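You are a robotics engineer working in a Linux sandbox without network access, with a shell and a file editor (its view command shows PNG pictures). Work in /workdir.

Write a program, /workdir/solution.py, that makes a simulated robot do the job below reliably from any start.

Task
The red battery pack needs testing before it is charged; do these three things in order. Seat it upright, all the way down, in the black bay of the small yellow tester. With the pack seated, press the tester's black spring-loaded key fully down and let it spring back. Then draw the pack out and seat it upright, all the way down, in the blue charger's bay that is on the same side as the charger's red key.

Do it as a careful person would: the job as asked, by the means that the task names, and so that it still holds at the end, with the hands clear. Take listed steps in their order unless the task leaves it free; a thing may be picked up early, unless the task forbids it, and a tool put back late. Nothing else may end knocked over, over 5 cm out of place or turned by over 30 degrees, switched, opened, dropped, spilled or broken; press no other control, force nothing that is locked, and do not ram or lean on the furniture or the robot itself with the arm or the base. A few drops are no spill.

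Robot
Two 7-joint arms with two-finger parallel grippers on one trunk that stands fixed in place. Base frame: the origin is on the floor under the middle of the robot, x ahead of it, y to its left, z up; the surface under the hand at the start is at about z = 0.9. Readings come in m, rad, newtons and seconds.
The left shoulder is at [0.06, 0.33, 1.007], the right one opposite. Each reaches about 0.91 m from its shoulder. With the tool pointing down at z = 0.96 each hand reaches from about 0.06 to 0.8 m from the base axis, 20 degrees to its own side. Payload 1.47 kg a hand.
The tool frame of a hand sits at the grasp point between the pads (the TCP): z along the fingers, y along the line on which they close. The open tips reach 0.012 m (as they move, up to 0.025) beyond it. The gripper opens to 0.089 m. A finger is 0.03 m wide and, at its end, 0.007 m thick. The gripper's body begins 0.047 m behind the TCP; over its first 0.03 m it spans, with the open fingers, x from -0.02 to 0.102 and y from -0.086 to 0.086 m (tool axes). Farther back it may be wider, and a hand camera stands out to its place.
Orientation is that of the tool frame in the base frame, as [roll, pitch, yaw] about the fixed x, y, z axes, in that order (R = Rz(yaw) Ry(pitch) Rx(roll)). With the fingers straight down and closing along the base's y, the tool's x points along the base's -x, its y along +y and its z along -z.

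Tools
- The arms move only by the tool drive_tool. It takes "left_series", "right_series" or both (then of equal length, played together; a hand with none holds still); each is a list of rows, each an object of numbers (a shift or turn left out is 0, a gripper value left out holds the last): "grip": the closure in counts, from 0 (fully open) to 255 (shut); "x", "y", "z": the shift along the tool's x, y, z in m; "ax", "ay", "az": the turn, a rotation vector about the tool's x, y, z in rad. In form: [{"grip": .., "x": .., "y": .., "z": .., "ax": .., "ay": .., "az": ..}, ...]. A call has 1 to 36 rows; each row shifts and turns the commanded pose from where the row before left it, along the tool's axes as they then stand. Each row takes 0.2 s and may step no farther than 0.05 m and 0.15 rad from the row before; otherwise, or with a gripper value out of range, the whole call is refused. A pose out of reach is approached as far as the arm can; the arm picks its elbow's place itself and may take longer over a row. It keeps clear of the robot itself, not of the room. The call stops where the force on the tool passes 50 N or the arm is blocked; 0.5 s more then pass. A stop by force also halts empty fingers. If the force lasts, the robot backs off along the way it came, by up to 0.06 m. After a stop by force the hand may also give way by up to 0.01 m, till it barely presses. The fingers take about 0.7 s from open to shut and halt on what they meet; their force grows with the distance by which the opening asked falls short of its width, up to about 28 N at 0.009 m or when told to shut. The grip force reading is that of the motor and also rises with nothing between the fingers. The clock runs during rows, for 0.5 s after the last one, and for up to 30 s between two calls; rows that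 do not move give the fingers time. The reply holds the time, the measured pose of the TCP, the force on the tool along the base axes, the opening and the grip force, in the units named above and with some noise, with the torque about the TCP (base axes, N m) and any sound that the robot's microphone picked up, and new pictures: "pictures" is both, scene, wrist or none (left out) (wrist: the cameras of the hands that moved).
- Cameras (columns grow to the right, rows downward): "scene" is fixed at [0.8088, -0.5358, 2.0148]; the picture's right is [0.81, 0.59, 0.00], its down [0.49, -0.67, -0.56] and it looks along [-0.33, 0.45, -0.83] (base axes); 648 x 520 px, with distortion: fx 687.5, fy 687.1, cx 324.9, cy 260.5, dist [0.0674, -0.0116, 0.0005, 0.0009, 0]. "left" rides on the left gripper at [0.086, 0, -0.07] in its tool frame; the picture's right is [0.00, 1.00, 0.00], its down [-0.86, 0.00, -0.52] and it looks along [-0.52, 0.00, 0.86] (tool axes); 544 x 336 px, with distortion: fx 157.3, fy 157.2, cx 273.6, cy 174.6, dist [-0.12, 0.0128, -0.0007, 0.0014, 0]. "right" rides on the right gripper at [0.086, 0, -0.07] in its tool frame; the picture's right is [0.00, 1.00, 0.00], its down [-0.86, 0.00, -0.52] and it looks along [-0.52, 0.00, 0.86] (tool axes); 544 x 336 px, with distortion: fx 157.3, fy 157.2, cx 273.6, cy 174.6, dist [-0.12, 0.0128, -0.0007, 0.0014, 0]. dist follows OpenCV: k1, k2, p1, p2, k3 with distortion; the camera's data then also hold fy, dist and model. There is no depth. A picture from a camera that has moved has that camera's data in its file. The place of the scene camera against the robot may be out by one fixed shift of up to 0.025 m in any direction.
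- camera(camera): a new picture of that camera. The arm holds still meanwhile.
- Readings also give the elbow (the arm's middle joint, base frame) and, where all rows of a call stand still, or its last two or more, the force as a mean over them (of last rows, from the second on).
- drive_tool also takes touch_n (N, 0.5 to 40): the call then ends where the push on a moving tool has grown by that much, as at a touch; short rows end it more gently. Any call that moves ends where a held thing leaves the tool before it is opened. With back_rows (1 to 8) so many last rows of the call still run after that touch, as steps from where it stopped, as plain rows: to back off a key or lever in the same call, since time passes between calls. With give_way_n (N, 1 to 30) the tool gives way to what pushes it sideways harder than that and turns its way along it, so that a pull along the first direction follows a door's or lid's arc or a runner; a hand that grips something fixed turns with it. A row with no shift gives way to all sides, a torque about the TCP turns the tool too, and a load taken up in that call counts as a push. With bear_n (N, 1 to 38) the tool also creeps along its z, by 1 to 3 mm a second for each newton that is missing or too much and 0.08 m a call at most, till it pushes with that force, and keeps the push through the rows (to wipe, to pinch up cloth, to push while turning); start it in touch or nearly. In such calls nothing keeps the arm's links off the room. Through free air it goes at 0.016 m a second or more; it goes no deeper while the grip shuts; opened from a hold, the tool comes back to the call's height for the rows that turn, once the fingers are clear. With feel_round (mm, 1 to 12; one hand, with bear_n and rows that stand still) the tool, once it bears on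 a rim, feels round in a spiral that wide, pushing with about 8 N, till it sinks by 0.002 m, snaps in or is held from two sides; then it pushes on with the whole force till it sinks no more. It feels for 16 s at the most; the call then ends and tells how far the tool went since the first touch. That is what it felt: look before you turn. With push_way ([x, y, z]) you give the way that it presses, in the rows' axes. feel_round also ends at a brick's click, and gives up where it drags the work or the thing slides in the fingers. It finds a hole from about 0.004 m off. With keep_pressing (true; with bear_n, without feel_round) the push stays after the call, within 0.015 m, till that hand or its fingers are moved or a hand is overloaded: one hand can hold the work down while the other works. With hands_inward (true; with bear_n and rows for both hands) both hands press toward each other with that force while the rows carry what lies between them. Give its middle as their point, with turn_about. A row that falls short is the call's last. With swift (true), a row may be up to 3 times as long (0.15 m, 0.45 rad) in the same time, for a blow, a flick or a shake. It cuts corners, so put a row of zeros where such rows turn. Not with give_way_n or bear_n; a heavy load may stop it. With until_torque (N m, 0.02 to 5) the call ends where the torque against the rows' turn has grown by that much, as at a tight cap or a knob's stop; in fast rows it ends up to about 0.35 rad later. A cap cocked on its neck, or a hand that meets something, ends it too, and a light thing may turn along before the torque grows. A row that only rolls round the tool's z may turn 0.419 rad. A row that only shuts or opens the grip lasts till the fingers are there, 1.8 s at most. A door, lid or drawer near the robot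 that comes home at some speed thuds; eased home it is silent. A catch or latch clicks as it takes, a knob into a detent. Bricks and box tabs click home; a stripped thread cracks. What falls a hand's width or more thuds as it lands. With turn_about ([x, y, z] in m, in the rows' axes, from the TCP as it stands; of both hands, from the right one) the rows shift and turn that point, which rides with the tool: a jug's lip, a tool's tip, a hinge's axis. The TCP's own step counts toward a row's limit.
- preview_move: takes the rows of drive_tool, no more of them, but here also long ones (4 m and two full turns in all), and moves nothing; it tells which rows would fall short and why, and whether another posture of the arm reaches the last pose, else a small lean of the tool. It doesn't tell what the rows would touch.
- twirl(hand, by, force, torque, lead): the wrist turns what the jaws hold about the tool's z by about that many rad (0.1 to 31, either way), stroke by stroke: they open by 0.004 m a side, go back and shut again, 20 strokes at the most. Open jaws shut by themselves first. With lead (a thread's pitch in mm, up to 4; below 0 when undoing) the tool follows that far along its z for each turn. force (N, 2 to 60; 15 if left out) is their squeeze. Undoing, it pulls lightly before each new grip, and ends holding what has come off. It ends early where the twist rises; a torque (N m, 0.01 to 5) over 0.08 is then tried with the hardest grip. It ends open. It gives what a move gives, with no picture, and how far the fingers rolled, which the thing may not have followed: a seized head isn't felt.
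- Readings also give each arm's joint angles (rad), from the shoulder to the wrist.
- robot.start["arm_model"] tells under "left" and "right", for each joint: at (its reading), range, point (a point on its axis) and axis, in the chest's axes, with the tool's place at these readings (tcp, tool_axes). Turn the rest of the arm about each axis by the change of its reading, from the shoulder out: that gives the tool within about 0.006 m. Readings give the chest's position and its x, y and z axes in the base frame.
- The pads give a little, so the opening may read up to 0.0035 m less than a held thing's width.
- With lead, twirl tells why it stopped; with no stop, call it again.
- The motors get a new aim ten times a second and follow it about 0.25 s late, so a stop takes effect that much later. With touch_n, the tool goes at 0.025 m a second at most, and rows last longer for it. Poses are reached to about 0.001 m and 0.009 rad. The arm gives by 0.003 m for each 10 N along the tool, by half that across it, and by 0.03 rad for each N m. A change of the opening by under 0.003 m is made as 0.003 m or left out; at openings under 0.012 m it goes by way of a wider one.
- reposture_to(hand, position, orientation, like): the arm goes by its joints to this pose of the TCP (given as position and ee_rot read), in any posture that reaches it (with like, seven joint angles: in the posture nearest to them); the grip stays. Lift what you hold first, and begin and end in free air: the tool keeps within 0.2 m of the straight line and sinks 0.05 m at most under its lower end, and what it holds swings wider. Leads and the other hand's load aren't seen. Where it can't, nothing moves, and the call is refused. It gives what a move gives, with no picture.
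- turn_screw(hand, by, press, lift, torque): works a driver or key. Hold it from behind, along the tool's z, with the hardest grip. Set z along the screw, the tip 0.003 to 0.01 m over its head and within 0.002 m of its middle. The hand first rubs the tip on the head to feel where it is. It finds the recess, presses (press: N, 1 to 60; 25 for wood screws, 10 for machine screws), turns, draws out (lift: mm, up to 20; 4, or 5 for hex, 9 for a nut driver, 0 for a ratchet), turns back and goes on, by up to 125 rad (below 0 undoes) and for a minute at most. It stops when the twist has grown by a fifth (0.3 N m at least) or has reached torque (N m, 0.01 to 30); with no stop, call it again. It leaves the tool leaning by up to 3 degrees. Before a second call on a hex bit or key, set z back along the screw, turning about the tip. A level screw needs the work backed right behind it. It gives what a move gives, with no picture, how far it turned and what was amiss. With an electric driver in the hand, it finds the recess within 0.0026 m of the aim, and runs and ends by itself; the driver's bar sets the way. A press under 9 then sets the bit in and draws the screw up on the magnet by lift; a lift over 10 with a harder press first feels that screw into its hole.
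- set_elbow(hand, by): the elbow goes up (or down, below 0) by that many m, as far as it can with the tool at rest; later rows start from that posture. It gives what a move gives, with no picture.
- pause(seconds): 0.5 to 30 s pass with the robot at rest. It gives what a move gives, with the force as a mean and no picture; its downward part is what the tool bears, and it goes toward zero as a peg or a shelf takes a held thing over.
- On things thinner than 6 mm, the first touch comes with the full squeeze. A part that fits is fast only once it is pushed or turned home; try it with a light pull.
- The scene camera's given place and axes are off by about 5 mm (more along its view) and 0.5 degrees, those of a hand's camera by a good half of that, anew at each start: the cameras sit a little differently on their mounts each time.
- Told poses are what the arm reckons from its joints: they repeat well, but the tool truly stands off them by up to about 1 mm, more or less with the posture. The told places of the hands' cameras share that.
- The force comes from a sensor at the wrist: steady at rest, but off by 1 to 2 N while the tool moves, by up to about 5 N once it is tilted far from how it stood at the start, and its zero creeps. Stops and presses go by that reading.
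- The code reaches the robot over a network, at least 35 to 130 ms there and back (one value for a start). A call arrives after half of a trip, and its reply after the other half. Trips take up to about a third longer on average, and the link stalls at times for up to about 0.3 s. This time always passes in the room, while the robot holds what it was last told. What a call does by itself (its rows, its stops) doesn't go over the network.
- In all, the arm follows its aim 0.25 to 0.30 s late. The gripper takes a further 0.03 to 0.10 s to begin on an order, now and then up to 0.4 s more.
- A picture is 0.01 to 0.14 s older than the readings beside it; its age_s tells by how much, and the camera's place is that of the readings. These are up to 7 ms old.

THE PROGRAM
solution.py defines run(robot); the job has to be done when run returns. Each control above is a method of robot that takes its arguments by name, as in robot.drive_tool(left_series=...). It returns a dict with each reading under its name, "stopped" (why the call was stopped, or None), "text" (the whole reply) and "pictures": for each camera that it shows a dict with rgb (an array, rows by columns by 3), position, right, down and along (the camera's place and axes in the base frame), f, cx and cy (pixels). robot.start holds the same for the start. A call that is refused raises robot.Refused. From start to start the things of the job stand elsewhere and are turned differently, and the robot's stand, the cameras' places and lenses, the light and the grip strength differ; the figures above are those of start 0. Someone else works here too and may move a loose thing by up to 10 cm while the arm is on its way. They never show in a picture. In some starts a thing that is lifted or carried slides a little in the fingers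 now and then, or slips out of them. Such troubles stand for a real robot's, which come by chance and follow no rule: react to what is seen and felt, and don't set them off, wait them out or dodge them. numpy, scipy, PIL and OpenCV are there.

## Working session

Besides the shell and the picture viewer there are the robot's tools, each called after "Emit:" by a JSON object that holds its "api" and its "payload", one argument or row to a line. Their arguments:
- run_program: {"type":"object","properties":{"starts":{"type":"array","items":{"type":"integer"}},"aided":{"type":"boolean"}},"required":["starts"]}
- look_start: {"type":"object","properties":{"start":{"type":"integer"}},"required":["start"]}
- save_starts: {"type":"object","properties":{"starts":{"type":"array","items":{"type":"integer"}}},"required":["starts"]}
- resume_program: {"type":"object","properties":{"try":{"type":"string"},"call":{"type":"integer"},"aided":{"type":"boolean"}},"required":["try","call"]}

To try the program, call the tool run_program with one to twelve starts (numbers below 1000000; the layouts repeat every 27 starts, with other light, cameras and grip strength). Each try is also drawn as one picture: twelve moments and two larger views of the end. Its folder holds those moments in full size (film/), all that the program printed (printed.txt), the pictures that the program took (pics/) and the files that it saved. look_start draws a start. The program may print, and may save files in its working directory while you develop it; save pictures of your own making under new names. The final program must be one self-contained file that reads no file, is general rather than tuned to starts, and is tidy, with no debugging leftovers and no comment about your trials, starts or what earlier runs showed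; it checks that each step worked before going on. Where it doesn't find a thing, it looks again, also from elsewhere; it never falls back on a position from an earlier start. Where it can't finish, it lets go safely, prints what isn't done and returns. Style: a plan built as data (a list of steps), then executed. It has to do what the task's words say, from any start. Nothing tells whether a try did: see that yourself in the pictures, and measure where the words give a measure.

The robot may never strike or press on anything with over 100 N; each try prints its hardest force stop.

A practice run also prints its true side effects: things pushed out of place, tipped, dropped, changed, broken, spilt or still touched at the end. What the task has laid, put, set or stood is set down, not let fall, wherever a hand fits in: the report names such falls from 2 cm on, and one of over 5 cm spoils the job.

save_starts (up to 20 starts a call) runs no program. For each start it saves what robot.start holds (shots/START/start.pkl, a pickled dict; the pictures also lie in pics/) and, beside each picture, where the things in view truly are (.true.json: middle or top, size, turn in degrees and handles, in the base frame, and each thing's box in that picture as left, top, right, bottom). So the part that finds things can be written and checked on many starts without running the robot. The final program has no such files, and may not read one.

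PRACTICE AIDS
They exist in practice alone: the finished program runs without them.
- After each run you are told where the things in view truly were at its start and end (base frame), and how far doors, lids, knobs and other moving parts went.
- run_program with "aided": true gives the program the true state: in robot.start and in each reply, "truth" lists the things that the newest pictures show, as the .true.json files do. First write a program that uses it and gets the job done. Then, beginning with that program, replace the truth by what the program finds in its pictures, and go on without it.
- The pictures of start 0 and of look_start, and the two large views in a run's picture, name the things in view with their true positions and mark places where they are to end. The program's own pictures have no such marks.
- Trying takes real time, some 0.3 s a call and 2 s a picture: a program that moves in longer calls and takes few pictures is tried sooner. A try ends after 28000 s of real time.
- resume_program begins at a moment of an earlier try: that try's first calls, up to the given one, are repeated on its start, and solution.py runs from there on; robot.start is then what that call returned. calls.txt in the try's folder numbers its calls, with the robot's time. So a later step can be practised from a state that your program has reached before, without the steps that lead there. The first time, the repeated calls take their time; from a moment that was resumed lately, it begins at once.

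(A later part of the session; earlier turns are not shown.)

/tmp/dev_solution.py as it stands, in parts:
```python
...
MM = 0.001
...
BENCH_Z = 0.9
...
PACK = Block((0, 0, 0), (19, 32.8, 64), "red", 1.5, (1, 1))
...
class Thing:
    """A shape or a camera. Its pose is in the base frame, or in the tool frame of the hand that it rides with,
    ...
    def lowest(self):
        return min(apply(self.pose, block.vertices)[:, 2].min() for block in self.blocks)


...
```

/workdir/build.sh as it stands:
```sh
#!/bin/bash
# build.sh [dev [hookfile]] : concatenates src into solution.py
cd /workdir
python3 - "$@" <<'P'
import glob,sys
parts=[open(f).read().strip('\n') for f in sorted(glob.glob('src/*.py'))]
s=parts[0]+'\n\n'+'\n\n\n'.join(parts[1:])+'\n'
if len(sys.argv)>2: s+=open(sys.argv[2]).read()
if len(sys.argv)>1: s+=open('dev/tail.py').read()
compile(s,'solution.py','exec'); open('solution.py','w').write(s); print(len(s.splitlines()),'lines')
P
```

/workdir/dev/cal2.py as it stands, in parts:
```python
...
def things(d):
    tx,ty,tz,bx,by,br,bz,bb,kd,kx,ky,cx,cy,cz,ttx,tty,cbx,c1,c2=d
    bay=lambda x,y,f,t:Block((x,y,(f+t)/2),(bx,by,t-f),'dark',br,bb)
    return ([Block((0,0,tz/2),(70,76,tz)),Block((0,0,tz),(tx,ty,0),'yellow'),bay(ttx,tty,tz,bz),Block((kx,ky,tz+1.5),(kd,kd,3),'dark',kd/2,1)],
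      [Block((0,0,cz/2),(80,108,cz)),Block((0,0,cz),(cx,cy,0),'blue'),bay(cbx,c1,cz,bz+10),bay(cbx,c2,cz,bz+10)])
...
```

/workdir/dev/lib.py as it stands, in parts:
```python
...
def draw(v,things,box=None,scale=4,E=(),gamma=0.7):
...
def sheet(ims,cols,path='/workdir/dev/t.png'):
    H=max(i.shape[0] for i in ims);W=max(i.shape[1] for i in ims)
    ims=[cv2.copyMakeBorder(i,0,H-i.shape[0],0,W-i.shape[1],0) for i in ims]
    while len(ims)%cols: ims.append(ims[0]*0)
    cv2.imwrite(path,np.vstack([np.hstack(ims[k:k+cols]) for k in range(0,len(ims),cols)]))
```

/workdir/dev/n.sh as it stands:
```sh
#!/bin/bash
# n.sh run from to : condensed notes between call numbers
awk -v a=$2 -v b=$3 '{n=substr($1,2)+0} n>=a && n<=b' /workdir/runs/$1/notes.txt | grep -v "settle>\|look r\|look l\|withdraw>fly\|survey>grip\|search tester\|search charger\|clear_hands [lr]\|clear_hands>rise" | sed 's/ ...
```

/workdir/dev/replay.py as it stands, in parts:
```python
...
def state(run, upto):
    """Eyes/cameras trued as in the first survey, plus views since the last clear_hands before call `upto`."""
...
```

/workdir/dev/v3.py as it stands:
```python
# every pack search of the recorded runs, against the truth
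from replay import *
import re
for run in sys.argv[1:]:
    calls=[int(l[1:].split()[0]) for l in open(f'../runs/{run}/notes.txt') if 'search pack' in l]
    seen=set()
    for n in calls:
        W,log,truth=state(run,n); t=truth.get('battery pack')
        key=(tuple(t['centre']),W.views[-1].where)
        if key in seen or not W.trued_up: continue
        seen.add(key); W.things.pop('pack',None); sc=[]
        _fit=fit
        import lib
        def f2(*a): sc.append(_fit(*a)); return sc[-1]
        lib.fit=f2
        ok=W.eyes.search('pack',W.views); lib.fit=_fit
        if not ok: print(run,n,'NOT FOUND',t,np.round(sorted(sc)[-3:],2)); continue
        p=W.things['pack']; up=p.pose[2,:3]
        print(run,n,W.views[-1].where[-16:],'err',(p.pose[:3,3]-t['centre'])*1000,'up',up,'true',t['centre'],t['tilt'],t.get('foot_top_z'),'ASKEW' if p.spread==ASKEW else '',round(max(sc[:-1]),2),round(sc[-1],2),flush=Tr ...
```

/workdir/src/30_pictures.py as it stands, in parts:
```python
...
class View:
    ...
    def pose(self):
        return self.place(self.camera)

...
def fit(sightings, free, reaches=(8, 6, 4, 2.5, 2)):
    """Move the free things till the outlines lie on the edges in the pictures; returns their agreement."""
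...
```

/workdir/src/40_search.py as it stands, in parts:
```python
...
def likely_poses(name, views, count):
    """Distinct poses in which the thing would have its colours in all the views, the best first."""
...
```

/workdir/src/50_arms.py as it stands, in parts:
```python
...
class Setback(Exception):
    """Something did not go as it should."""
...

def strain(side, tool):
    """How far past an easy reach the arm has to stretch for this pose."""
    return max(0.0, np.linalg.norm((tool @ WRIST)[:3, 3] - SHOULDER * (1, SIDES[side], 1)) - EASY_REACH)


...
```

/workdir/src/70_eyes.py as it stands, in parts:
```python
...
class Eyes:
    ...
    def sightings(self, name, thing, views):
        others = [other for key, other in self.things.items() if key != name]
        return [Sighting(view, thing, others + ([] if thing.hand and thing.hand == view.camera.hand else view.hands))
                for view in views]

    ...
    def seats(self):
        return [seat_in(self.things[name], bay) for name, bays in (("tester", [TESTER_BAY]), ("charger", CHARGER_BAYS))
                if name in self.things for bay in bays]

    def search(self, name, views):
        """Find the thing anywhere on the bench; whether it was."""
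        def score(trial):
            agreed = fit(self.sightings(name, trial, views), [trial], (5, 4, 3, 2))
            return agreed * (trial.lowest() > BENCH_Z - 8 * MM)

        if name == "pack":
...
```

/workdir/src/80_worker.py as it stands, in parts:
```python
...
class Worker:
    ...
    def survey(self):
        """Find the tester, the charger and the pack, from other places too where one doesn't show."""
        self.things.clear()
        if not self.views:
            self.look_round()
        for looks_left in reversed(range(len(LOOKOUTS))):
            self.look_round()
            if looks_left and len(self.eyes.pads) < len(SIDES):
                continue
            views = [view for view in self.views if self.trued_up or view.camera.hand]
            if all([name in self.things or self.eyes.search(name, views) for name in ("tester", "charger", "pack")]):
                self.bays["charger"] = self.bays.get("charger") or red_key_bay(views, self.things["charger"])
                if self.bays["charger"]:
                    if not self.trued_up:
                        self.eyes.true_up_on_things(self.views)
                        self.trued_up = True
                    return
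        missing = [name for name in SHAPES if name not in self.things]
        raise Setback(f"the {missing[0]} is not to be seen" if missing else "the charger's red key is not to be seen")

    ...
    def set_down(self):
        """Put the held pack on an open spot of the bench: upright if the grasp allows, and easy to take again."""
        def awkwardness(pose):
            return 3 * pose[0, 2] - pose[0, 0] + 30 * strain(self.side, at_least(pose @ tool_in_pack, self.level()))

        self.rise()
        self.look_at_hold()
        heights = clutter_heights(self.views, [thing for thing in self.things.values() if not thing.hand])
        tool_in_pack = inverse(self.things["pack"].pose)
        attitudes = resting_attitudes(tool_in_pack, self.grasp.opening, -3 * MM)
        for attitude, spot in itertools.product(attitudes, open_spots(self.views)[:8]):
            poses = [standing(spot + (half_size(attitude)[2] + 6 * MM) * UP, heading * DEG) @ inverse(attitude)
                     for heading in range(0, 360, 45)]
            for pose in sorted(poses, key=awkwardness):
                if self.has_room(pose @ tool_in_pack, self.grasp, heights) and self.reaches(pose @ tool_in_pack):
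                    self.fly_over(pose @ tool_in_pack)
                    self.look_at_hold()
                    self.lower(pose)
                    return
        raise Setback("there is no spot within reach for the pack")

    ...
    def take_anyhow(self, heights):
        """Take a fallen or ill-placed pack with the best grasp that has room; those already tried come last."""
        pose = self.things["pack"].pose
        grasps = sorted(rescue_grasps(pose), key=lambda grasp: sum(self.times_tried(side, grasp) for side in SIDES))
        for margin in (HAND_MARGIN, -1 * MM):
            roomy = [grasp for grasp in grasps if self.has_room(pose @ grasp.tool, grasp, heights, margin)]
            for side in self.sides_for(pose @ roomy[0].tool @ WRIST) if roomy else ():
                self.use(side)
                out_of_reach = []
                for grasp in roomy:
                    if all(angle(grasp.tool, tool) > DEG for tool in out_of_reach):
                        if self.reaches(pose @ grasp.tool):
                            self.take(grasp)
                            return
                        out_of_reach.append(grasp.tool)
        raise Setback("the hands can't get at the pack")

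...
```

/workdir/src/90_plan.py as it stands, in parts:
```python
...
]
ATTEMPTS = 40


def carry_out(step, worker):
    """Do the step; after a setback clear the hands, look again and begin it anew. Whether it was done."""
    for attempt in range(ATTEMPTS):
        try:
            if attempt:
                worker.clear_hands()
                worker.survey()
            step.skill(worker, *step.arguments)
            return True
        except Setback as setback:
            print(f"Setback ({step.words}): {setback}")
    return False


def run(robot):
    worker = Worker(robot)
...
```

```bash
cd /workdir/dev; (OMP_NUM_THREADS=1 timeout 550 python3 v3.py 018_start190 018_start192 018_start194 018_start196 016_start2 016_start5 > /tmp/a.txt 2>&1 &  OMP_NUM_THREADS=1 timeout 550 python3 v3.py 018_start198 018_start206 016_start103 013_start10 013_start11 > /tmp/b.txt 2>&1; wait); cat /tmp/a.txt /tmp/b.txt | sed 's/  */ /g' | cut -c1-170
```

```text
018_start190 11 >look_round>look err [-0.17 0.4 0.02] up [-0. -0. 1.] true [0.342, 0.191, 0.932] 0 [0.9, 0.964] 0.87 0.86
018_start190 111 >look_round>look err [ 0.3 0.04 -0.25] up [0. 0. 1.] true [0.58, 0.063, 0.969] 0 [0.937, 1.001] 0.89 0.87
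018_start192 11 >look_round>look err [ 0.25 0.03 -0.55] up [-0. 0. 1.] true [0.431, 0.099, 0.932] 0 [0.9, 0.964] 0.9 0.89
018_start192 120 >look_round>look err [-0.99 -2.06 -0.78] up [0. 1. 0.] true [0.73, -0.09, 0.92] 90 [0.903, 0.937] 0.79 0.79
018_start192 131 >study_pack>look err [-1.05 -1.75 -0.47] up [-0. 1. -0.] true [0.73, -0.09, 0.92] 90 [0.903, 0.937] 0.75 0.75
018_start192 182 >look_round>look err [-2.96 -0.77 -0.71] up [-0. 1. 0.] true [0.39, -0.009, 0.917] 90 [0.9, 0.934] 0.85 0.8
018_start192 189 >study_pack>look err [-0.53 -0.74 0.37] up [-0. 1. -0.] true [0.39, -0.009, 0.917] 90 [0.9, 0.934] 0.86 0.85
018_start192 237 >look_round>look err [-0.91 -0.1 0.43] up [0. 0. 1.] true [0.331, -0.07, 0.932] 0 [0.9, 0.964] 0.85 0.87
018_start194 11 >look_round>look err [0.48 0.1 0.08] up [0. 0. 1.] true [0.498, 0.058, 0.932] 0 [0.9, 0.964] 0.95 0.95
018_start194 115 >look_round>look err [ 0.06 -0.38 -0.57] up [-1. 0. -0.] true [0.444, 0.188, 0.91] 90 [0.9, 0.92] 0.88 0.86
018_start194 122 >study_pack>look err [-0.34 -0.39 -0.63] up [-1. -0. 0.] true [0.444, 0.188, 0.91] 90 [0.9, 0.92] 0.88 0.87
018_start194 168 >look_round>look err [-1.75 0.1 -0.08] up [-0. 0. 1.] true [0.391, -0.01, 0.932] 0 [0.9, 0.964] 0.88 0.89
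018_start196 11 >look_round>look err [ 0.71 0.52 -0.28] up [ 0. -0. 1.] true [0.278, -0.033, 0.932] 0 [0.9, 0.964] 0.88 0.87
018_start196 59 >look_round>look err [ 0.55 0.04 -0.01] up [ 0. -0. 1.] true [0.279, -0.033, 0.932] 0 [0.9, 0.964] 0.82 0.82
018_start196 105 >look_round>look err [ 0.53 1.03 -0.14] up [-0. -0. 1.] true [0.278, -0.046, 0.932] 0 [0.9, 0.964] 0.9 0.74
016_start2 9 >look_round>look err [ 0. 0.15 -0.24] up [0. 0. 1.] true [0.286, -0.012, 0.932] 0 [0.9, 0.964] 0.87 0.86
016_start2 51 >look_round>look err [ 0.5 0.2 -0.83] up [-1. 0. -0.] true [0.271, 0.007, 0.91] 90 [0.9, 0.92] 0.93 0.92
016_start2 58 >study_pack>look err [-0.07 0.16 -0.93] up [-1. 0. -0.] true [0.271, 0.007, 0.91] 90 [0.9, 0.92] 0.92 0.92
016_start2 90 >look_round>look err [-0.37 -0.87 -0.78] up [-1. 0. -0.] true [0.278, -0.049, 0.91] 90 [0.9, 0.92] 0.91 0.88
016_start2 97 >study_pack>look err [235.91 236.98 269.48] up [-0.78 -0.04 0.62] true [0.278, -0.049, 0.91] 90 [0.9, 0.92] ASKEW 0.92 0.0
016_start2 133 >look_round>look err [-0.76 0.01 -1.06] up [-1. 0. -0.] true [0.279, -0.051, 0.91] 90 [0.9, 0.92] 0.9 0.87
016_start2 140 >study_pack>look err [-0.54 0.57 -0.94] up [-1. 0. -0.] true [0.279, -0.051, 0.91] 90 [0.9, 0.92] 0.88 0.88
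016_start2 188 >look_round>look err [-0.44 0.3 -0.09] up [ 0. -0. 1.] true [0.362, -0.011, 0.932] 0 [0.9, 0.964] 0.89 0.88
016_start2 294 >look_round>look err [ 0.37 0.69 -0.56] up [-0. 0. 1.] true [0.63, 0.013, 0.969] 0 [0.937, 1.001] 0.91 0.9
016_start5 9 >look_round>look err [-0.36 -0.08 -0.14] up [-0. 0. 1.] true [0.498, 0.058, 0.932] 0 [0.9, 0.964] 0.96 0.96
016_start5 50 >look_round>look err [-0.72 0.82 -0.78] up [-0. 0. 1.] true [0.495, 0.065, 0.932] 0 [0.9, 0.964] 0.92 0.9
016_start5 93 >look_round>look err [-1.75 0.08 -0.41] up [-1. 0. -0.] true [0.494, 0.149, 0.91] 90 [0.9, 0.92] 0.77 0.76
016_start5 100 >study_pack>look err [-1.98 0.6 -0.79] up [-1. 0. -0.] true [0.494, 0.149, 0.91] 90 [0.9, 0.92] 0.8 0.8
016_start5 144 >look_round>look err [-2.36 -0.47 -0.96] up [-1. 0. 0.] true [0.329, -0.023, 0.91] 90 [0.9, 0.92] 0.82 0.8
016_start5 151 >study_pack>look err [-2.67 0.3 -1.45] up [-1. 0. 0.] true [0.329, -0.023, 0.91] 90 [0.9, 0.92] 0.84 0.82
016_start5 229 >look_round>look err [-0.74 0.64 -0.36] up [-1. 0. 0.] true [0.337, -0.017, 0.91] 90 [0.9, 0.92] 0.86 0.82
016_start5 236 >study_pack>look err [-1. 0.69 -0.7 ] up [-1. -0. -0.] true [0.337, -0.017, 0.91] 90 [0.9, 0.92] 0.84 0.85
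016_start5 284 >look_round>look err [-1.35 -0.84 0.06] up [-0. 0. 1.] true [0.391, 0.02, 0.932] 0 [0.9, 0.964] 0.96 0.93
016_start5 327 >look_round>look err [-1.01 -1.21 0.15] up [-0. 0. 1.] true [0.395, 0.009, 0.932] 0 [0.9, 0.964] 0.91 0.9
018_start198 11 >look_round>look err [-0.53 0.13 -0.22] up [-0. -0. 1.] true [0.419, -0.138, 0.932] 0 [0.9, 0.964] 0.9 0.88
018_start198 127 >look_round>look err [ 0.39 0.59 -0.84] up [-1. -0. -0.] true [0.693, 0.021, 0.912] 92 [0.9, 0.925] 0.68 0.67
018_start198 136 >study_pack>look err [-0.14 0.72 -0.88] up [-1. -0. -0.] true [0.693, 0.021, 0.912] 92 [0.9, 0.925] 0.75 0.74
018_start198 198 >look_round>look err [-1.01 0.55 -0.76] up [-1. -0. -0.] true [0.359, -0.01, 0.91] 90 [0.9, 0.92] 0.82 0.82
018_start198 205 >study_pack>look err [-0.32 -0.06 -0.21] up [-1. 0. 0.] true [0.359, -0.01, 0.91] 90 [0.9, 0.92] 0.87 0.87
018_start198 257 >look_round>look err [-0.82 0.21 -0.03] up [ 0. -0. 1.] true [0.36, -0.012, 0.932] 0 [0.9, 0.964] 0.94 0.94
018_start206 11 >look_round>look err [-0.37 0.13 0.12] up [0. 0. 1.] true [0.379, -0.266, 0.932] 0 [0.9, 0.964] 0.86 0.85
018_start206 58 >look_round>look err [-0.84 -0.62 -0.28] up [-1. 0. -0.] true [0.369, -0.313, 0.91] 90 [0.9, 0.92] 0.75 0.76
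018_start206 65 >study_pack>look err [-0.57 -0.4 -0.19] up [-1. -0. -0.] true [0.369, -0.313, 0.91] 90 [0.9, 0.92] 0.8 0.81
018_start206 100 >look_round>look err [-1.75 -0.95 -1.43] up [-1. 0. -0.] true [0.448, -0.336, 0.913] 90 [0.903, 0.923] 0.87 0.83
018_start206 107 >study_pack>look err [-1.33 -0.45 -0.97] up [-1. -0. -0.] true [0.448, -0.336, 0.913] 90 [0.903, 0.923] 0.87 0.85
018_start206 148 >look_round>look err [-0.37 -0.39 -0.75] up [-1. -0. 0.] true [0.433, -0.298, 0.912] 91 [0.9, 0.924] 0.8 0.78
018_start206 155 >study_pack>look err [-0.24 0.08 -0.4 ] up [-1. -0. 0.] true [0.433, -0.298, 0.912] 91 [0.9, 0.924] 0.82 0.81
018_start206 202 >look_round>look err [-0.4 -0.24 -0.07] up [-0. -0. 1.] true [0.332, -0.012, 0.932] 0 [0.9, 0.964] 0.88 0.88
016_start103 9 >look_round>look err [0.06 0.85 0.23] up [-0. 0. 1.] true [0.448, -0.143, 0.932] 0 [0.9, 0.964] 0.89 0.86
016_start103 51 >look_round>look err [-0.32 1.01 -0.05] up [-1. -0. -0.] true [0.482, -0.128, 0.91] 90 [0.9, 0.92] 0.81 0.8
016_start103 58 >study_pack>look err [-1.09 1.15 -0.26] up [-1. -0. -0.] true [0.482, -0.128, 0.91] 90 [0.9, 0.92] 0.85 0.81
016_start103 90 >look_round>look err [-0.72 0.65 -0.24] up [-1. -0. -0.] true [0.439, -0.146, 0.91] 90 [0.9, 0.92] 0.89 0.88
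016_start103 97 >study_pack>look err [-0.94 0.6 -0.53] up [-1. 0. 0.] true [0.439, -0.146, 0.91] 90 [0.9, 0.92] 0.9 0.9
016_start103 133 >look_round>look err [-0.37 0.9 0.09] up [-1. 0. 0.] true [0.438, -0.146, 0.91] 90 [0.9, 0.92] 0.88 0.85
016_start103 140 >study_pack>look err [-0.69 0.81 -0.11] up [-1. 0. 0.] true [0.438, -0.146, 0.91] 90 [0.9, 0.92] 0.89 0.87
016_start103 183 >look_round>look err [ 0.58 1.39 -0.45] up [-1. 0. 0.] true [0.389, -0.01, 0.91] 90 [0.9, 0.92] 0.83 0.82
016_start103 190 >study_pack>look err [ 0.26 1.25 -0.27] up [-1. 0. -0.] true [0.389, -0.01, 0.91] 90 [0.9, 0.92] 0.85 0.84
016_start103 226 >look_round>look err [ 0.05 0.97 -0.5 ] up [-1. 0. 0.] true [0.392, -0.008, 0.91] 90 [0.9, 0.92] 0.81 0.75
016_start103 233 >study_pack>look err [-0.03 0.65 -0.23] up [-1. 0. 0.] true [0.392, -0.008, 0.91] 90 [0.9, 0.92] 0.83 0.82
016_start103 284 >look_round>look err [-0.06 0.2 -0.07] up [0. 0. 1.] true [0.42, -0.009, 0.932] 0 [0.9, 0.964] 0.92 0.91
016_start103 329 >look_round>look err [ 0.06 0.14 -0.04] up [-0. 1. 0.] true [0.537, 0.072, 0.917] 90 [0.9, 0.934] 0.8 0.75
016_start103 336 >study_pack>look err [-0.33 0.25 0.17] up [-0. 1. 0.] true [0.537, 0.072, 0.917] 90 [0.9, 0.934] 0.81 0.77
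016_start103 371 >look_round>look err [ 0.47 0.56 -0.41] up [-0. 1. 0.] true [0.503, 0.055, 0.917] 90 [0.9, 0.934] 0.89 0.89
016_start103 378 >study_pack>look err [ 0.26 0.52 -0.22] up [ 0. 1. -0.] true [0.503, 0.055, 0.917] 90 [0.9, 0.934] 0.89 0.88
016_start103 414 >look_round>look err [0.99 0.71 0. ] up [-1. 0. 0.] true [0.531, 0.013, 0.91] 90 [0.9, 0.92] 0.77 0.77
016_start103 421 >study_pack>look err [0.79 0.69 0.2 ] up [-1. -0. -0.] true [0.531, 0.013, 0.91] 90 [0.9, 0.92] 0.78 0.78
016_start103 464 >look_round>look err [-0.02 0.84 -0.11] up [-1. 0. 0.] true [0.391, -0.01, 0.91] 90 [0.9, 0.92] 0.84 0.83
016_start103 471 >study_pack>look err [-0.15 0.74 0.12] up [-1. 0. -0.] true [0.391, -0.01, 0.91] 90 [0.9, 0.92] 0.87 0.86
016_start103 512 >look_round>look err [ 0.01 1.14 -0.47] up [-1. -0. -0.] true [0.403, -0.018, 0.91] 90 [0.9, 0.92] 0.85 0.87
016_start103 519 >study_pack>look err [-0.2 0.58 -0.63] up [-1. 0. -0.] true [0.403, -0.018, 0.91] 90 [0.9, 0.92] 0.87 0.88
013_start10 9 >look_round>look err [-1.16 -0.15 -0.31] up [0. 0. 1.] true [0.41, 0.025, 0.932] 0 [0.9, 0.964] 0.9 0.89
013_start10 50 >look_round>look err [-0.53 -0.12 -0.91] up [-1. 0. -0.] true [0.401, 0.085, 0.91] 90 [0.9, 0.92] 0.8 0.78
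013_start10 57 >study_pack>look err [-0.06 0.34 -0.41] up [-1. 0. -0.] true [0.401, 0.085, 0.91] 90 [0.9, 0.92] 0.83 0.8
013_start10 101 >look_round>look err [-1.33 0.05 0.3 ] up [-0. -0. 1.] true [0.391, -0.011, 0.932] 0 [0.9, 0.964] 0.86 0.87
013_start11 9 >look_round>look err [-0.07 -0.12 -0.18] up [0. 0. 1.] true [0.414, -0.061, 0.932] 0 [0.9, 0.964] 0.9 0.91
013_start11 105 >look_round>look err [-1.11 0.21 -0.99] up [-1. -0.06 -0. ] true [0.528, 0.062, 0.929] 90 [0.919, 0.939] ASKEW 0.84 0.46
013_start11 112 >study_pack>look err [-0.99 0.26 -0.73] up [-1. -0.04 0. ] true [0.528, 0.062, 0.929] 90 [0.919, 0.939] ASKEW 0.87 0.44
013_start11 150 >look_round>look err [-2.09 0.53 -0.75] up [0. 1. 0.] true [0.363, 0.011, 0.917] 90 [0.9, 0.934] 0.83 0.84
013_start11 157 >study_pack>look err [-0.78 0.44 0.26] up [-0. 1. -0.] true [0.363, 0.011, 0.917] 90 [0.9, 0.934] 0.84 0.83
013_start11 200 >look_round>look err [ 0.01 0.32 -0.01] up [ 0. -0. 1.] true [0.39, -0.009, 0.932] 0 [0.9, 0.964] 0.94 0.87
013_start11 249 >look_round>look err [ 0.14 -0.3 -0.75] up [ 0. 1. -0.] true [0.686, 0.035, 0.917] 90 [0.9, 0.934] 0.81 0.8
013_start11 260 >study_pack>look err [ 0.04 0.12 -0.99] up [ 0. 1. -0.] true [0.686, 0.035, 0.917] 90 [0.9, 0.934] 0.82 0.81
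```

```bash
cd /workdir; grep -n "DROP" runs/018_start201/notes.txt; grep -c "" runs/018_start201/notes.txt; n=$(grep "DROP" runs/018_start201/notes.txt | head -1 | sed 's/^\[\([0-9]*\).*/\1/'); dev/n.sh 018_start201 $((n-5)) $((n+260)) | awk '{k=$3; if(k==p){c++; if(c>2) next} else c=0; p=k; print}' | head -70
```

```text
92:[86 121.6] DROP {'kind': np.str_('carry_to>fly'), 'n': 4, 'u': 0.9288541014422211, 'seen': 4} 2
8584
[81 117.6] take_for_seating>take>rise>lift>move l [ 625.7 62.5 1065.4] Fz 0.1 w 0.034 q7 0.78 e 1.29 
[82 118.7] track_held pack True [0.82 0.82 0.82] [ 630. 62.3 1040.2] -0.1 lean 0.3 slid [ 1.1 -0.6 -0.4] ([0.63, 0.063, 1.041], -90.0, 1)
[84 120.5] carry_to>fly l [ 713.3 29. 1066. ] Fz 1.0 w 0.034 q7 0.7 e 1.25 
[85 121.6] track_held pack True [0.84 0.84 0.83] [ 717.1 29.4 1040.3] 0.1 lean 0.4 slid [ 0.9 -0.2 -0.5] ([0.717, 0.029, 1.041], -90.0, 0)
[85 121.6] track charger True [0.68] [769.5 55.3 900. ] 0.1 lean 0.0 
[86 121.6] DROP {'kind': np.str_('carry_to>fly'), 'n': 4, 'u': 0.9288541014422211, 'seen': 4} 2
[87 125.0] carry_to>fly l [ 774.5 29. 1067. ] Fz 4.0 w 0.0 q7 0.586 e 1.19 
[97 137.0] survey>look_round>raise_elbow l [ 579.5 120.3 1150.2] Fz 1.3 w 0.0 q7 0.559 e 1.3 
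[98 138.5] survey>look_round>grip l [ 579.5 120.3 1150.2] Fz 1.4 w 0.0888 q7 0.559 e 1.3 
[101 143.1] survey>look_round>raise_elbow r [ 580. -119.6 1149.8] Fz -0.3 w 0.0888 q7 0.552 e 1.3 
[102 144.0] survey>look_round>grip r [ 580.1 -119.5 1149.7] Fz -0.4 w 0.0888 q7 0.552 e 1.3 
[107 149.8] survey>look_round>raise_elbow l [ 380.1 219.8 1139.8] Fz 0.9 w 0.0888 q7 0.518 e 1.24 
[108 150.7] survey>look_round>grip l [ 380.1 219.8 1139.7] Fz 0.9 w 0.0888 q7 0.518 e 1.24 
[111 154.1] survey>look_round>raise_elbow r [ 380.8 -220.4 1140.2] Fz -0.1 w 0.0888 q7 0.382 e 1.24 
[112 155.0] survey>look_round>grip r [ 380.7 -220.4 1140.2] Fz -0.4 w 0.0888 q7 0.382 e 1.24 
[114 157.2] search pack True [0.91 0.89 0.84] [907. -6.3 916.5] -30.9 lean 90.0 ([0.907, -0.007, 0.917], 166.0, 90)
[117 164.6] study_pack>reaches>route left: row 12, 13, 14, 15, 16, 17, 18, 19, 20, 21 (row 12: the arm is stretched; short by 0.021 m and 0.052 rad; no clear posture reac
[118 164.6] study_pack>reaches>route left: row 11, 12, 13, 14, 15, 16, 17, 18, 19, 20, 21, 22, 23, 24 (row 11: the arm is stretched; short by 0.014 m and 0.105 rad; no cl
[119 164.6] study_pack>reaches>route left: row 12, 13, 14, 15, 16, 17, 18, 19, 20, 21 (row 12: the arm is stretched; short by 0.004 m and 0.017 rad; no clear posture reac
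[127 170.0] take_anyhow>reaches>route right: row 21, 22, 23, 24, 25, 26, 27, 28, 29, 30, 31, 32, 33, 34 (row 21: the arm is stretched; short by 0.016 m and 0.07 rad; no c
[128 170.0] take_anyhow>reaches>route right: row 11, 12, 13, 14, 15, 16, 17, 18, 19, 20 (row 11: the arm is stretched; short by 0.039 m and 0.175 rad; no clear posture re
[129 170.0] take_anyhow>reaches>route right: row 12, 13, 14, 15, 16, 17, 18, 19, 20, 21, 22, 23, 24, 25, 26 (row 12: the arm is stretched; short by 0.008 m and 0.0 rad; n
```

```bash
cd /workdir/dev; OMP_NUM_THREADS=1 python3 - <<'P'
from replay import *
W,log,truth=state('016_start2',97)
W.things.pop('pack'); V=W.views
ims=[]
for p in likely_poses('pack',V,12)+W.eyes.seats():
    t=Thing([PACK],p); S=W.eyes.sightings('pack',t,V); a=fit(S,[t],(5,4,3,2))
    print(p[:3,3],p[2,:3],'->',t.pose[:3,3],t.pose[2,:3],round(a,2),round(t.lowest(),3),[(s.expected,len(s.points)) for s in S])
    if t.pose[2,3]>1.1: ims=[draw(v,[t],scale=1,E=[s]) for v,s in zip(V,S)]
if ims: sheet(ims,3)
P
```

```text
[ 0.28 -0.05  0.91] [-1.  0.  0.] -> [ 0.28 -0.05  0.91] [-1.    0.   -0.03] 0.88 0.899 [(0, 0), (np.int64(24), 21), (np.int64(55), 54), (0, 0), (0, 0), (np.int64(33), 33), (np.int64(81), 81), (np.int64(57), 57)]
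[ 0.28 -0.03  0.93] [-0.87  0.    0.5 ] -> [ 0.28 -0.03  0.92] [-0.9  -0.06  0.43] 0.45 0.898 [(0, 0), (np.int64(11), 1), (np.int64(39), 28), (0, 0), (0, 0), (np.int64(39), 28), (np.int64(81), 21), (np.int64(39), 29)]
[ 0.29 -0.06  0.92] [-0.87  0.    0.5 ] -> [ 0.3  -0.05  0.92] [-0.91 -0.06  0.42] 0.45 0.901 [(0, 0), (np.int64(23), 12), (np.int64(39), 29), (0, 0), (0, 0), (np.int64(15), 5), (np.int64(86), 30), (np.int64(39), 29)]
[ 0.28 -0.03  0.93] [0.   0.87 0.5 ] -> [ 0.28 -0.03  0.92] [-0.26  0.77  0.59] 0.47 0.887 [(0, 0), (np.int64(15), 7), (np.int64(41), 31), (0, 0), (0, 0), (np.int64(34), 29), (np.int64(82), 18), (np.int64(41), 32)]
[ 0.31 -0.02  0.95] [-0.87  0.    0.5 ] -> [0.33 0.02 0.98] [-0.88 -0.04  0.48] 0.28 0.958 [(np.int64(14), 0), (0, 0), (np.int64(42), 30), (0, 0), (0, 0), (np.int64(31), 26), (np.int64(160), 0), (np.int64(42), 29)]
[ 0.26 -0.05  0.91] [-1.  0.  0.] -> [ 0.27 -0.05  0.91] [-0.93  0.07  0.35] 0.32 0.885 [(0, 0), (np.int64(21), 14), (np.int64(47), 34), (0, 0), (0, 0), (np.int64(32), 27), (np.int64(77), 34), (np.int64(48), 35)]
[ 0.3  -0.06  0.93] [-0.5   0.    0.87] -> [ 0.29 -0.05  0.93] [-0.37  0.21  0.91] 0.4 0.891 [(0, 0), (np.int64(21), 17), (np.int64(36), 18), (0, 0), (0, 0), (np.int64(17), 8), (np.int64(57), 34), (np.int64(49), 20)]
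[ 0.28 -0.03  0.93] [0.   0.87 0.5 ] -> [ 0.29 -0.03  0.93] [0.21 0.78 0.59] 0.53 0.893 [(0, 0), (np.int64(11), 0), (np.int64(48), 39), (0, 0), (0, 0), (np.int64(31), 31), (np.int64(73), 19), (np.int64(48), 39)]
[0.32 0.   0.97] [-0.87  0.    0.5 ] -> [0.51 0.19 1.18] [-0.78 -0.04  0.62] 0.92 1.152 [(0, 0), (0, 0), (np.int64(55), 55), (0, 0), (0, 0), (np.int64(30), 30), (0, 0), (np.int64(55), 55)]
[ 0.31 -0.02  0.95] [0.   0.87 0.5 ] -> [ 0.27 -0.06  0.9 ] [-0.41  0.81  0.41] 0.56 0.869 [(0, 0), (np.int64(23), 9), (np.int64(49), 41), (0, 0), (0, 0), (np.int64(31), 31), (np.int64(72), 23), (np.int64(49), 41)]
[ 0.3  -0.06  0.93] [0.   0.5  0.87] -> [ 0.3  -0.06  0.93] [-0.15  0.41  0.9 ] 0.43 0.898 [(0, 0), (np.int64(22), 21), (np.int64(33), 13), (0, 0), (0, 0), (0, 0), (np.int64(72), 48), (np.int64(44), 15)]
[0.62 0.42 0.92] [-0.87  0.    0.5 ] -> [0.63 0.46 0.9 ] [-0.83  0.09  0.55] 0.8 0.871 [(np.int64(38), 38), (np.int64(42), 38), (0, 0), (np.int64(34), 32), (np.int64(32), 32), (0, 0), (0, 0), (0, 0)]
[0.63 0.01 0.97] [0. 0. 1.] -> [0.63 0.01 0.97] [0. 0. 1.] 0.0 0.937 [(np.int64(36), 0), (np.int64(38), 0), (np.int64(38), 0), (np.int64(24), 0), (np.int64(33), 0), (np.int64(38), 0), (0, 0), (np.int64(38), 0)]
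[ 0.78 -0.02  0.98] [-0. -0.  1.] -> [ 0.78 -0.02  0.98] [-0. -0.  1.] 0.0 0.947 [(np.int64(55), 0), (np.int64(52), 0), (np.int64(39), 0), (np.int64(35), 0), (np.int64(33), 0), (np.int64(39), 0), (0, 0), (np.int64(39), 0)]
[0.78 0.03 0.98] [-0. -0.  1.] -> [0.78 0.03 0.98] [-0. -0.  1.] 0.0 0.947 [(np.int64(48), 0), (np.int64(55), 0), (np.int64(41), 0), (np.int64(32), 0), (np.int64(35), 0), (np.int64(41), 0), (0, 0), (np.int64(41), 0)]
```

```bash
cd /workdir; python3 -c "
from PIL import Image
import glob
f=sorted(glob.glob('runs/018_start201/pics/*_scene.png')); print(f[:12])
a=Image.open(f[7]); b=Image.open(f[7].replace('scene','right')) if 0 else None
fs=sorted(glob.glob('runs/018_start201/pics/*.png')); print(fs[20:36])
"
```

```text
['runs/018_start201/pics/000_scene.png', 'runs/018_start201/pics/012_scene.png', 'runs/018_start201/pics/021_scene.png', 'runs/018_start201/pics/039_scene.png', 'runs/018_start201/pics/042_scene.png', 'runs/018_start201/pics/045_scene.png', 'runs/018_start201/pics/047_scene.png', 'runs/018_start201/pics/096_scene.png', 'runs/018_start201/pics/099_scene.png', 'runs/018_start201/pics/102_scene.png', 'runs/018_start201/pics/120_scene.png', 'runs/018_start201/pics/1213_scene.png']
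['runs/018_start201/pics/072_left.png', 'runs/018_start201/pics/082_left.png', 'runs/018_start201/pics/087_left.png', 'runs/018_start201/pics/096_left.png', 'runs/018_start201/pics/096_scene.png', 'runs/018_start201/pics/099_left.png', 'runs/018_start201/pics/099_scene.png', 'runs/018_start201/pics/102_left.png', 'runs/018_start201/pics/102_scene.png', 'runs/018_start201/pics/119_left.png', 'runs/018_start201/pics/120_right.png', 'runs/018_start201/pics/120_scene.png', 'runs/018_start201/pics/1212_left.png', 'runs/018_start201/pics/1213_right.png', 'runs/018_start201/pics/1213_scene.png', 'runs/018_start201/pics/1222_left.png']
```

```bash
cd /workdir; python3 - <<'P'
def sub(p,a,b):
    s=open(p).read(); assert s.count(a)==1,(p,a,s.count(a)); open(p,'w').write(s.replace(a,b))
sub('src/70_eyes.py','''            agreed = fit(self.sightings(name, trial, views), [trial], (5, 4, 3, 2))
            return agreed * (trial.lowest() > BENCH_Z - 8 * MM)
''','''            sightings = self.sightings(name, trial, views)
            agreed = fit(sightings, [trial], (5, 4, 3, 2))
            cameras = {sighting.view.camera for sighting in sightings if sighting.expected}
            rests = -8 * MM < trial.lowest() - BENCH_Z < 75 * MM
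            return agreed * rests * (1 if len(cameras) > 1 else 0.8)   # one camera alone hardly tells the distance
''')
sub('src/50_arms.py','''def strain(''','''class Impasse(Setback):
    """There is no way on from how the things are now seen to stand."""


def strain(''')
sub('src/80_worker.py','raise Setback(f"the {missing[0]}','raise Impasse(f"the {missing[0]}')
sub('src/80_worker.py','raise Setback("there is no spot','raise Impasse("there is no spot')
sub('src/80_worker.py','''raise Setback("the hands can't get''','''raise Impasse("the hands can't get''')
sub('src/90_plan.py','ATTEMPTS = 40\n','ATTEMPTS = 40   # at one step\nPATIENCE = 6    # impasses in a row\n')
sub('src/90_plan.py','''    for attempt in range(ATTEMPTS):
''','''    impasses = 0
    for attempt in range(ATTEMPTS):
''')
sub('src/90_plan.py','''{setback}")
''','''{setback}")
            impasses = impasses + 1 if isinstance(setback, Impasse) else 0
            if impasses == PATIENCE:
                break
''')
P
cat src/90_plan.py | sed -n 10,36p; cd dev; (OMP_NUM_THREADS=1 timeout 550 python3 v3.py 016_start2 011_start18 011_start19 > /tmp/a.txt 2>&1 &  OMP_NUM_THREADS=1 timeout 550 python3 v3.py 018_start203 013_start19 013_start20 013_start22 013_start4 013_start6 013_start7 013_start9 011_start1 011_start2 011_start3 011_start5 > /tmp/b.txt 2>&1; wait); cat /tmp/a.txt /tmp/b.txt | sed 's/  */ /g' | python3 -c "
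import sys,re
n=0
for l in sys.stdin:
    m=re.search(r'err \[([^\]]*)\]',l)
    if not m or max(abs(float(x)) for x in m.group(1).split())>3: print(l.strip()[:190])
    else: n+=1
print(n,'fine')"; cd ..; for r in runs/018*; do echo $r $(grep -c SHORT $r/notes.txt) $(grep -c LEANT $r/notes.txt) $(grep -c " e 1.0\| e 0\." $r/notes.txt); done
```

```text
    Step("clear the hands", Worker.clear_hands, ()),
]
ATTEMPTS = 40   # at one step
PATIENCE = 6    # impasses in a row


def carry_out(step, worker):
    """Do the step; after a setback clear the hands, look again and begin it anew. Whether it was done."""
    impasses = 0
    for attempt in range(ATTEMPTS):
        try:
            if attempt:
                worker.clear_hands()
                worker.survey()
            step.skill(worker, *step.arguments)
            return True
        except Setback as setback:
            print(f"Setback ({step.words}): {setback}")
            impasses = impasses + 1 if isinstance(setback, Impasse) else 0
            if impasses == PATIENCE:
                break
    return False


def run(robot):
    worker = Worker(robot)
    for index, step in enumerate(PLAN):
93 fine
runs/018_start190 0 0 0
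runs/018_start192 0 0 0
runs/018_start194 0 0 0
runs/018_start196 0 0 0
runs/018_start198 0 0 0
runs/018_start201 0 0 0
runs/018_start203 0 0 0
runs/018_start206 0 0 0
```

```bash
cd /workdir; ./build.sh dev; python3 -c "print([(s,s%27) for s in range(297,324)])"
```

```text
1370 lines
[(297, 0), (298, 1), (299, 2), (300, 3), (301, 4), (302, 5), (303, 6), (304, 7), (305, 8), (306, 9), (307, 10), (308, 11), (309, 12), (310, 13), (311, 14), (312, 15), (313, 16), (314, 17), (315, 18), (316, 19), (317, 20), (318, 21), (319, 22), (320, 23), (321, 24), (322, 25), (323, 26)]
```

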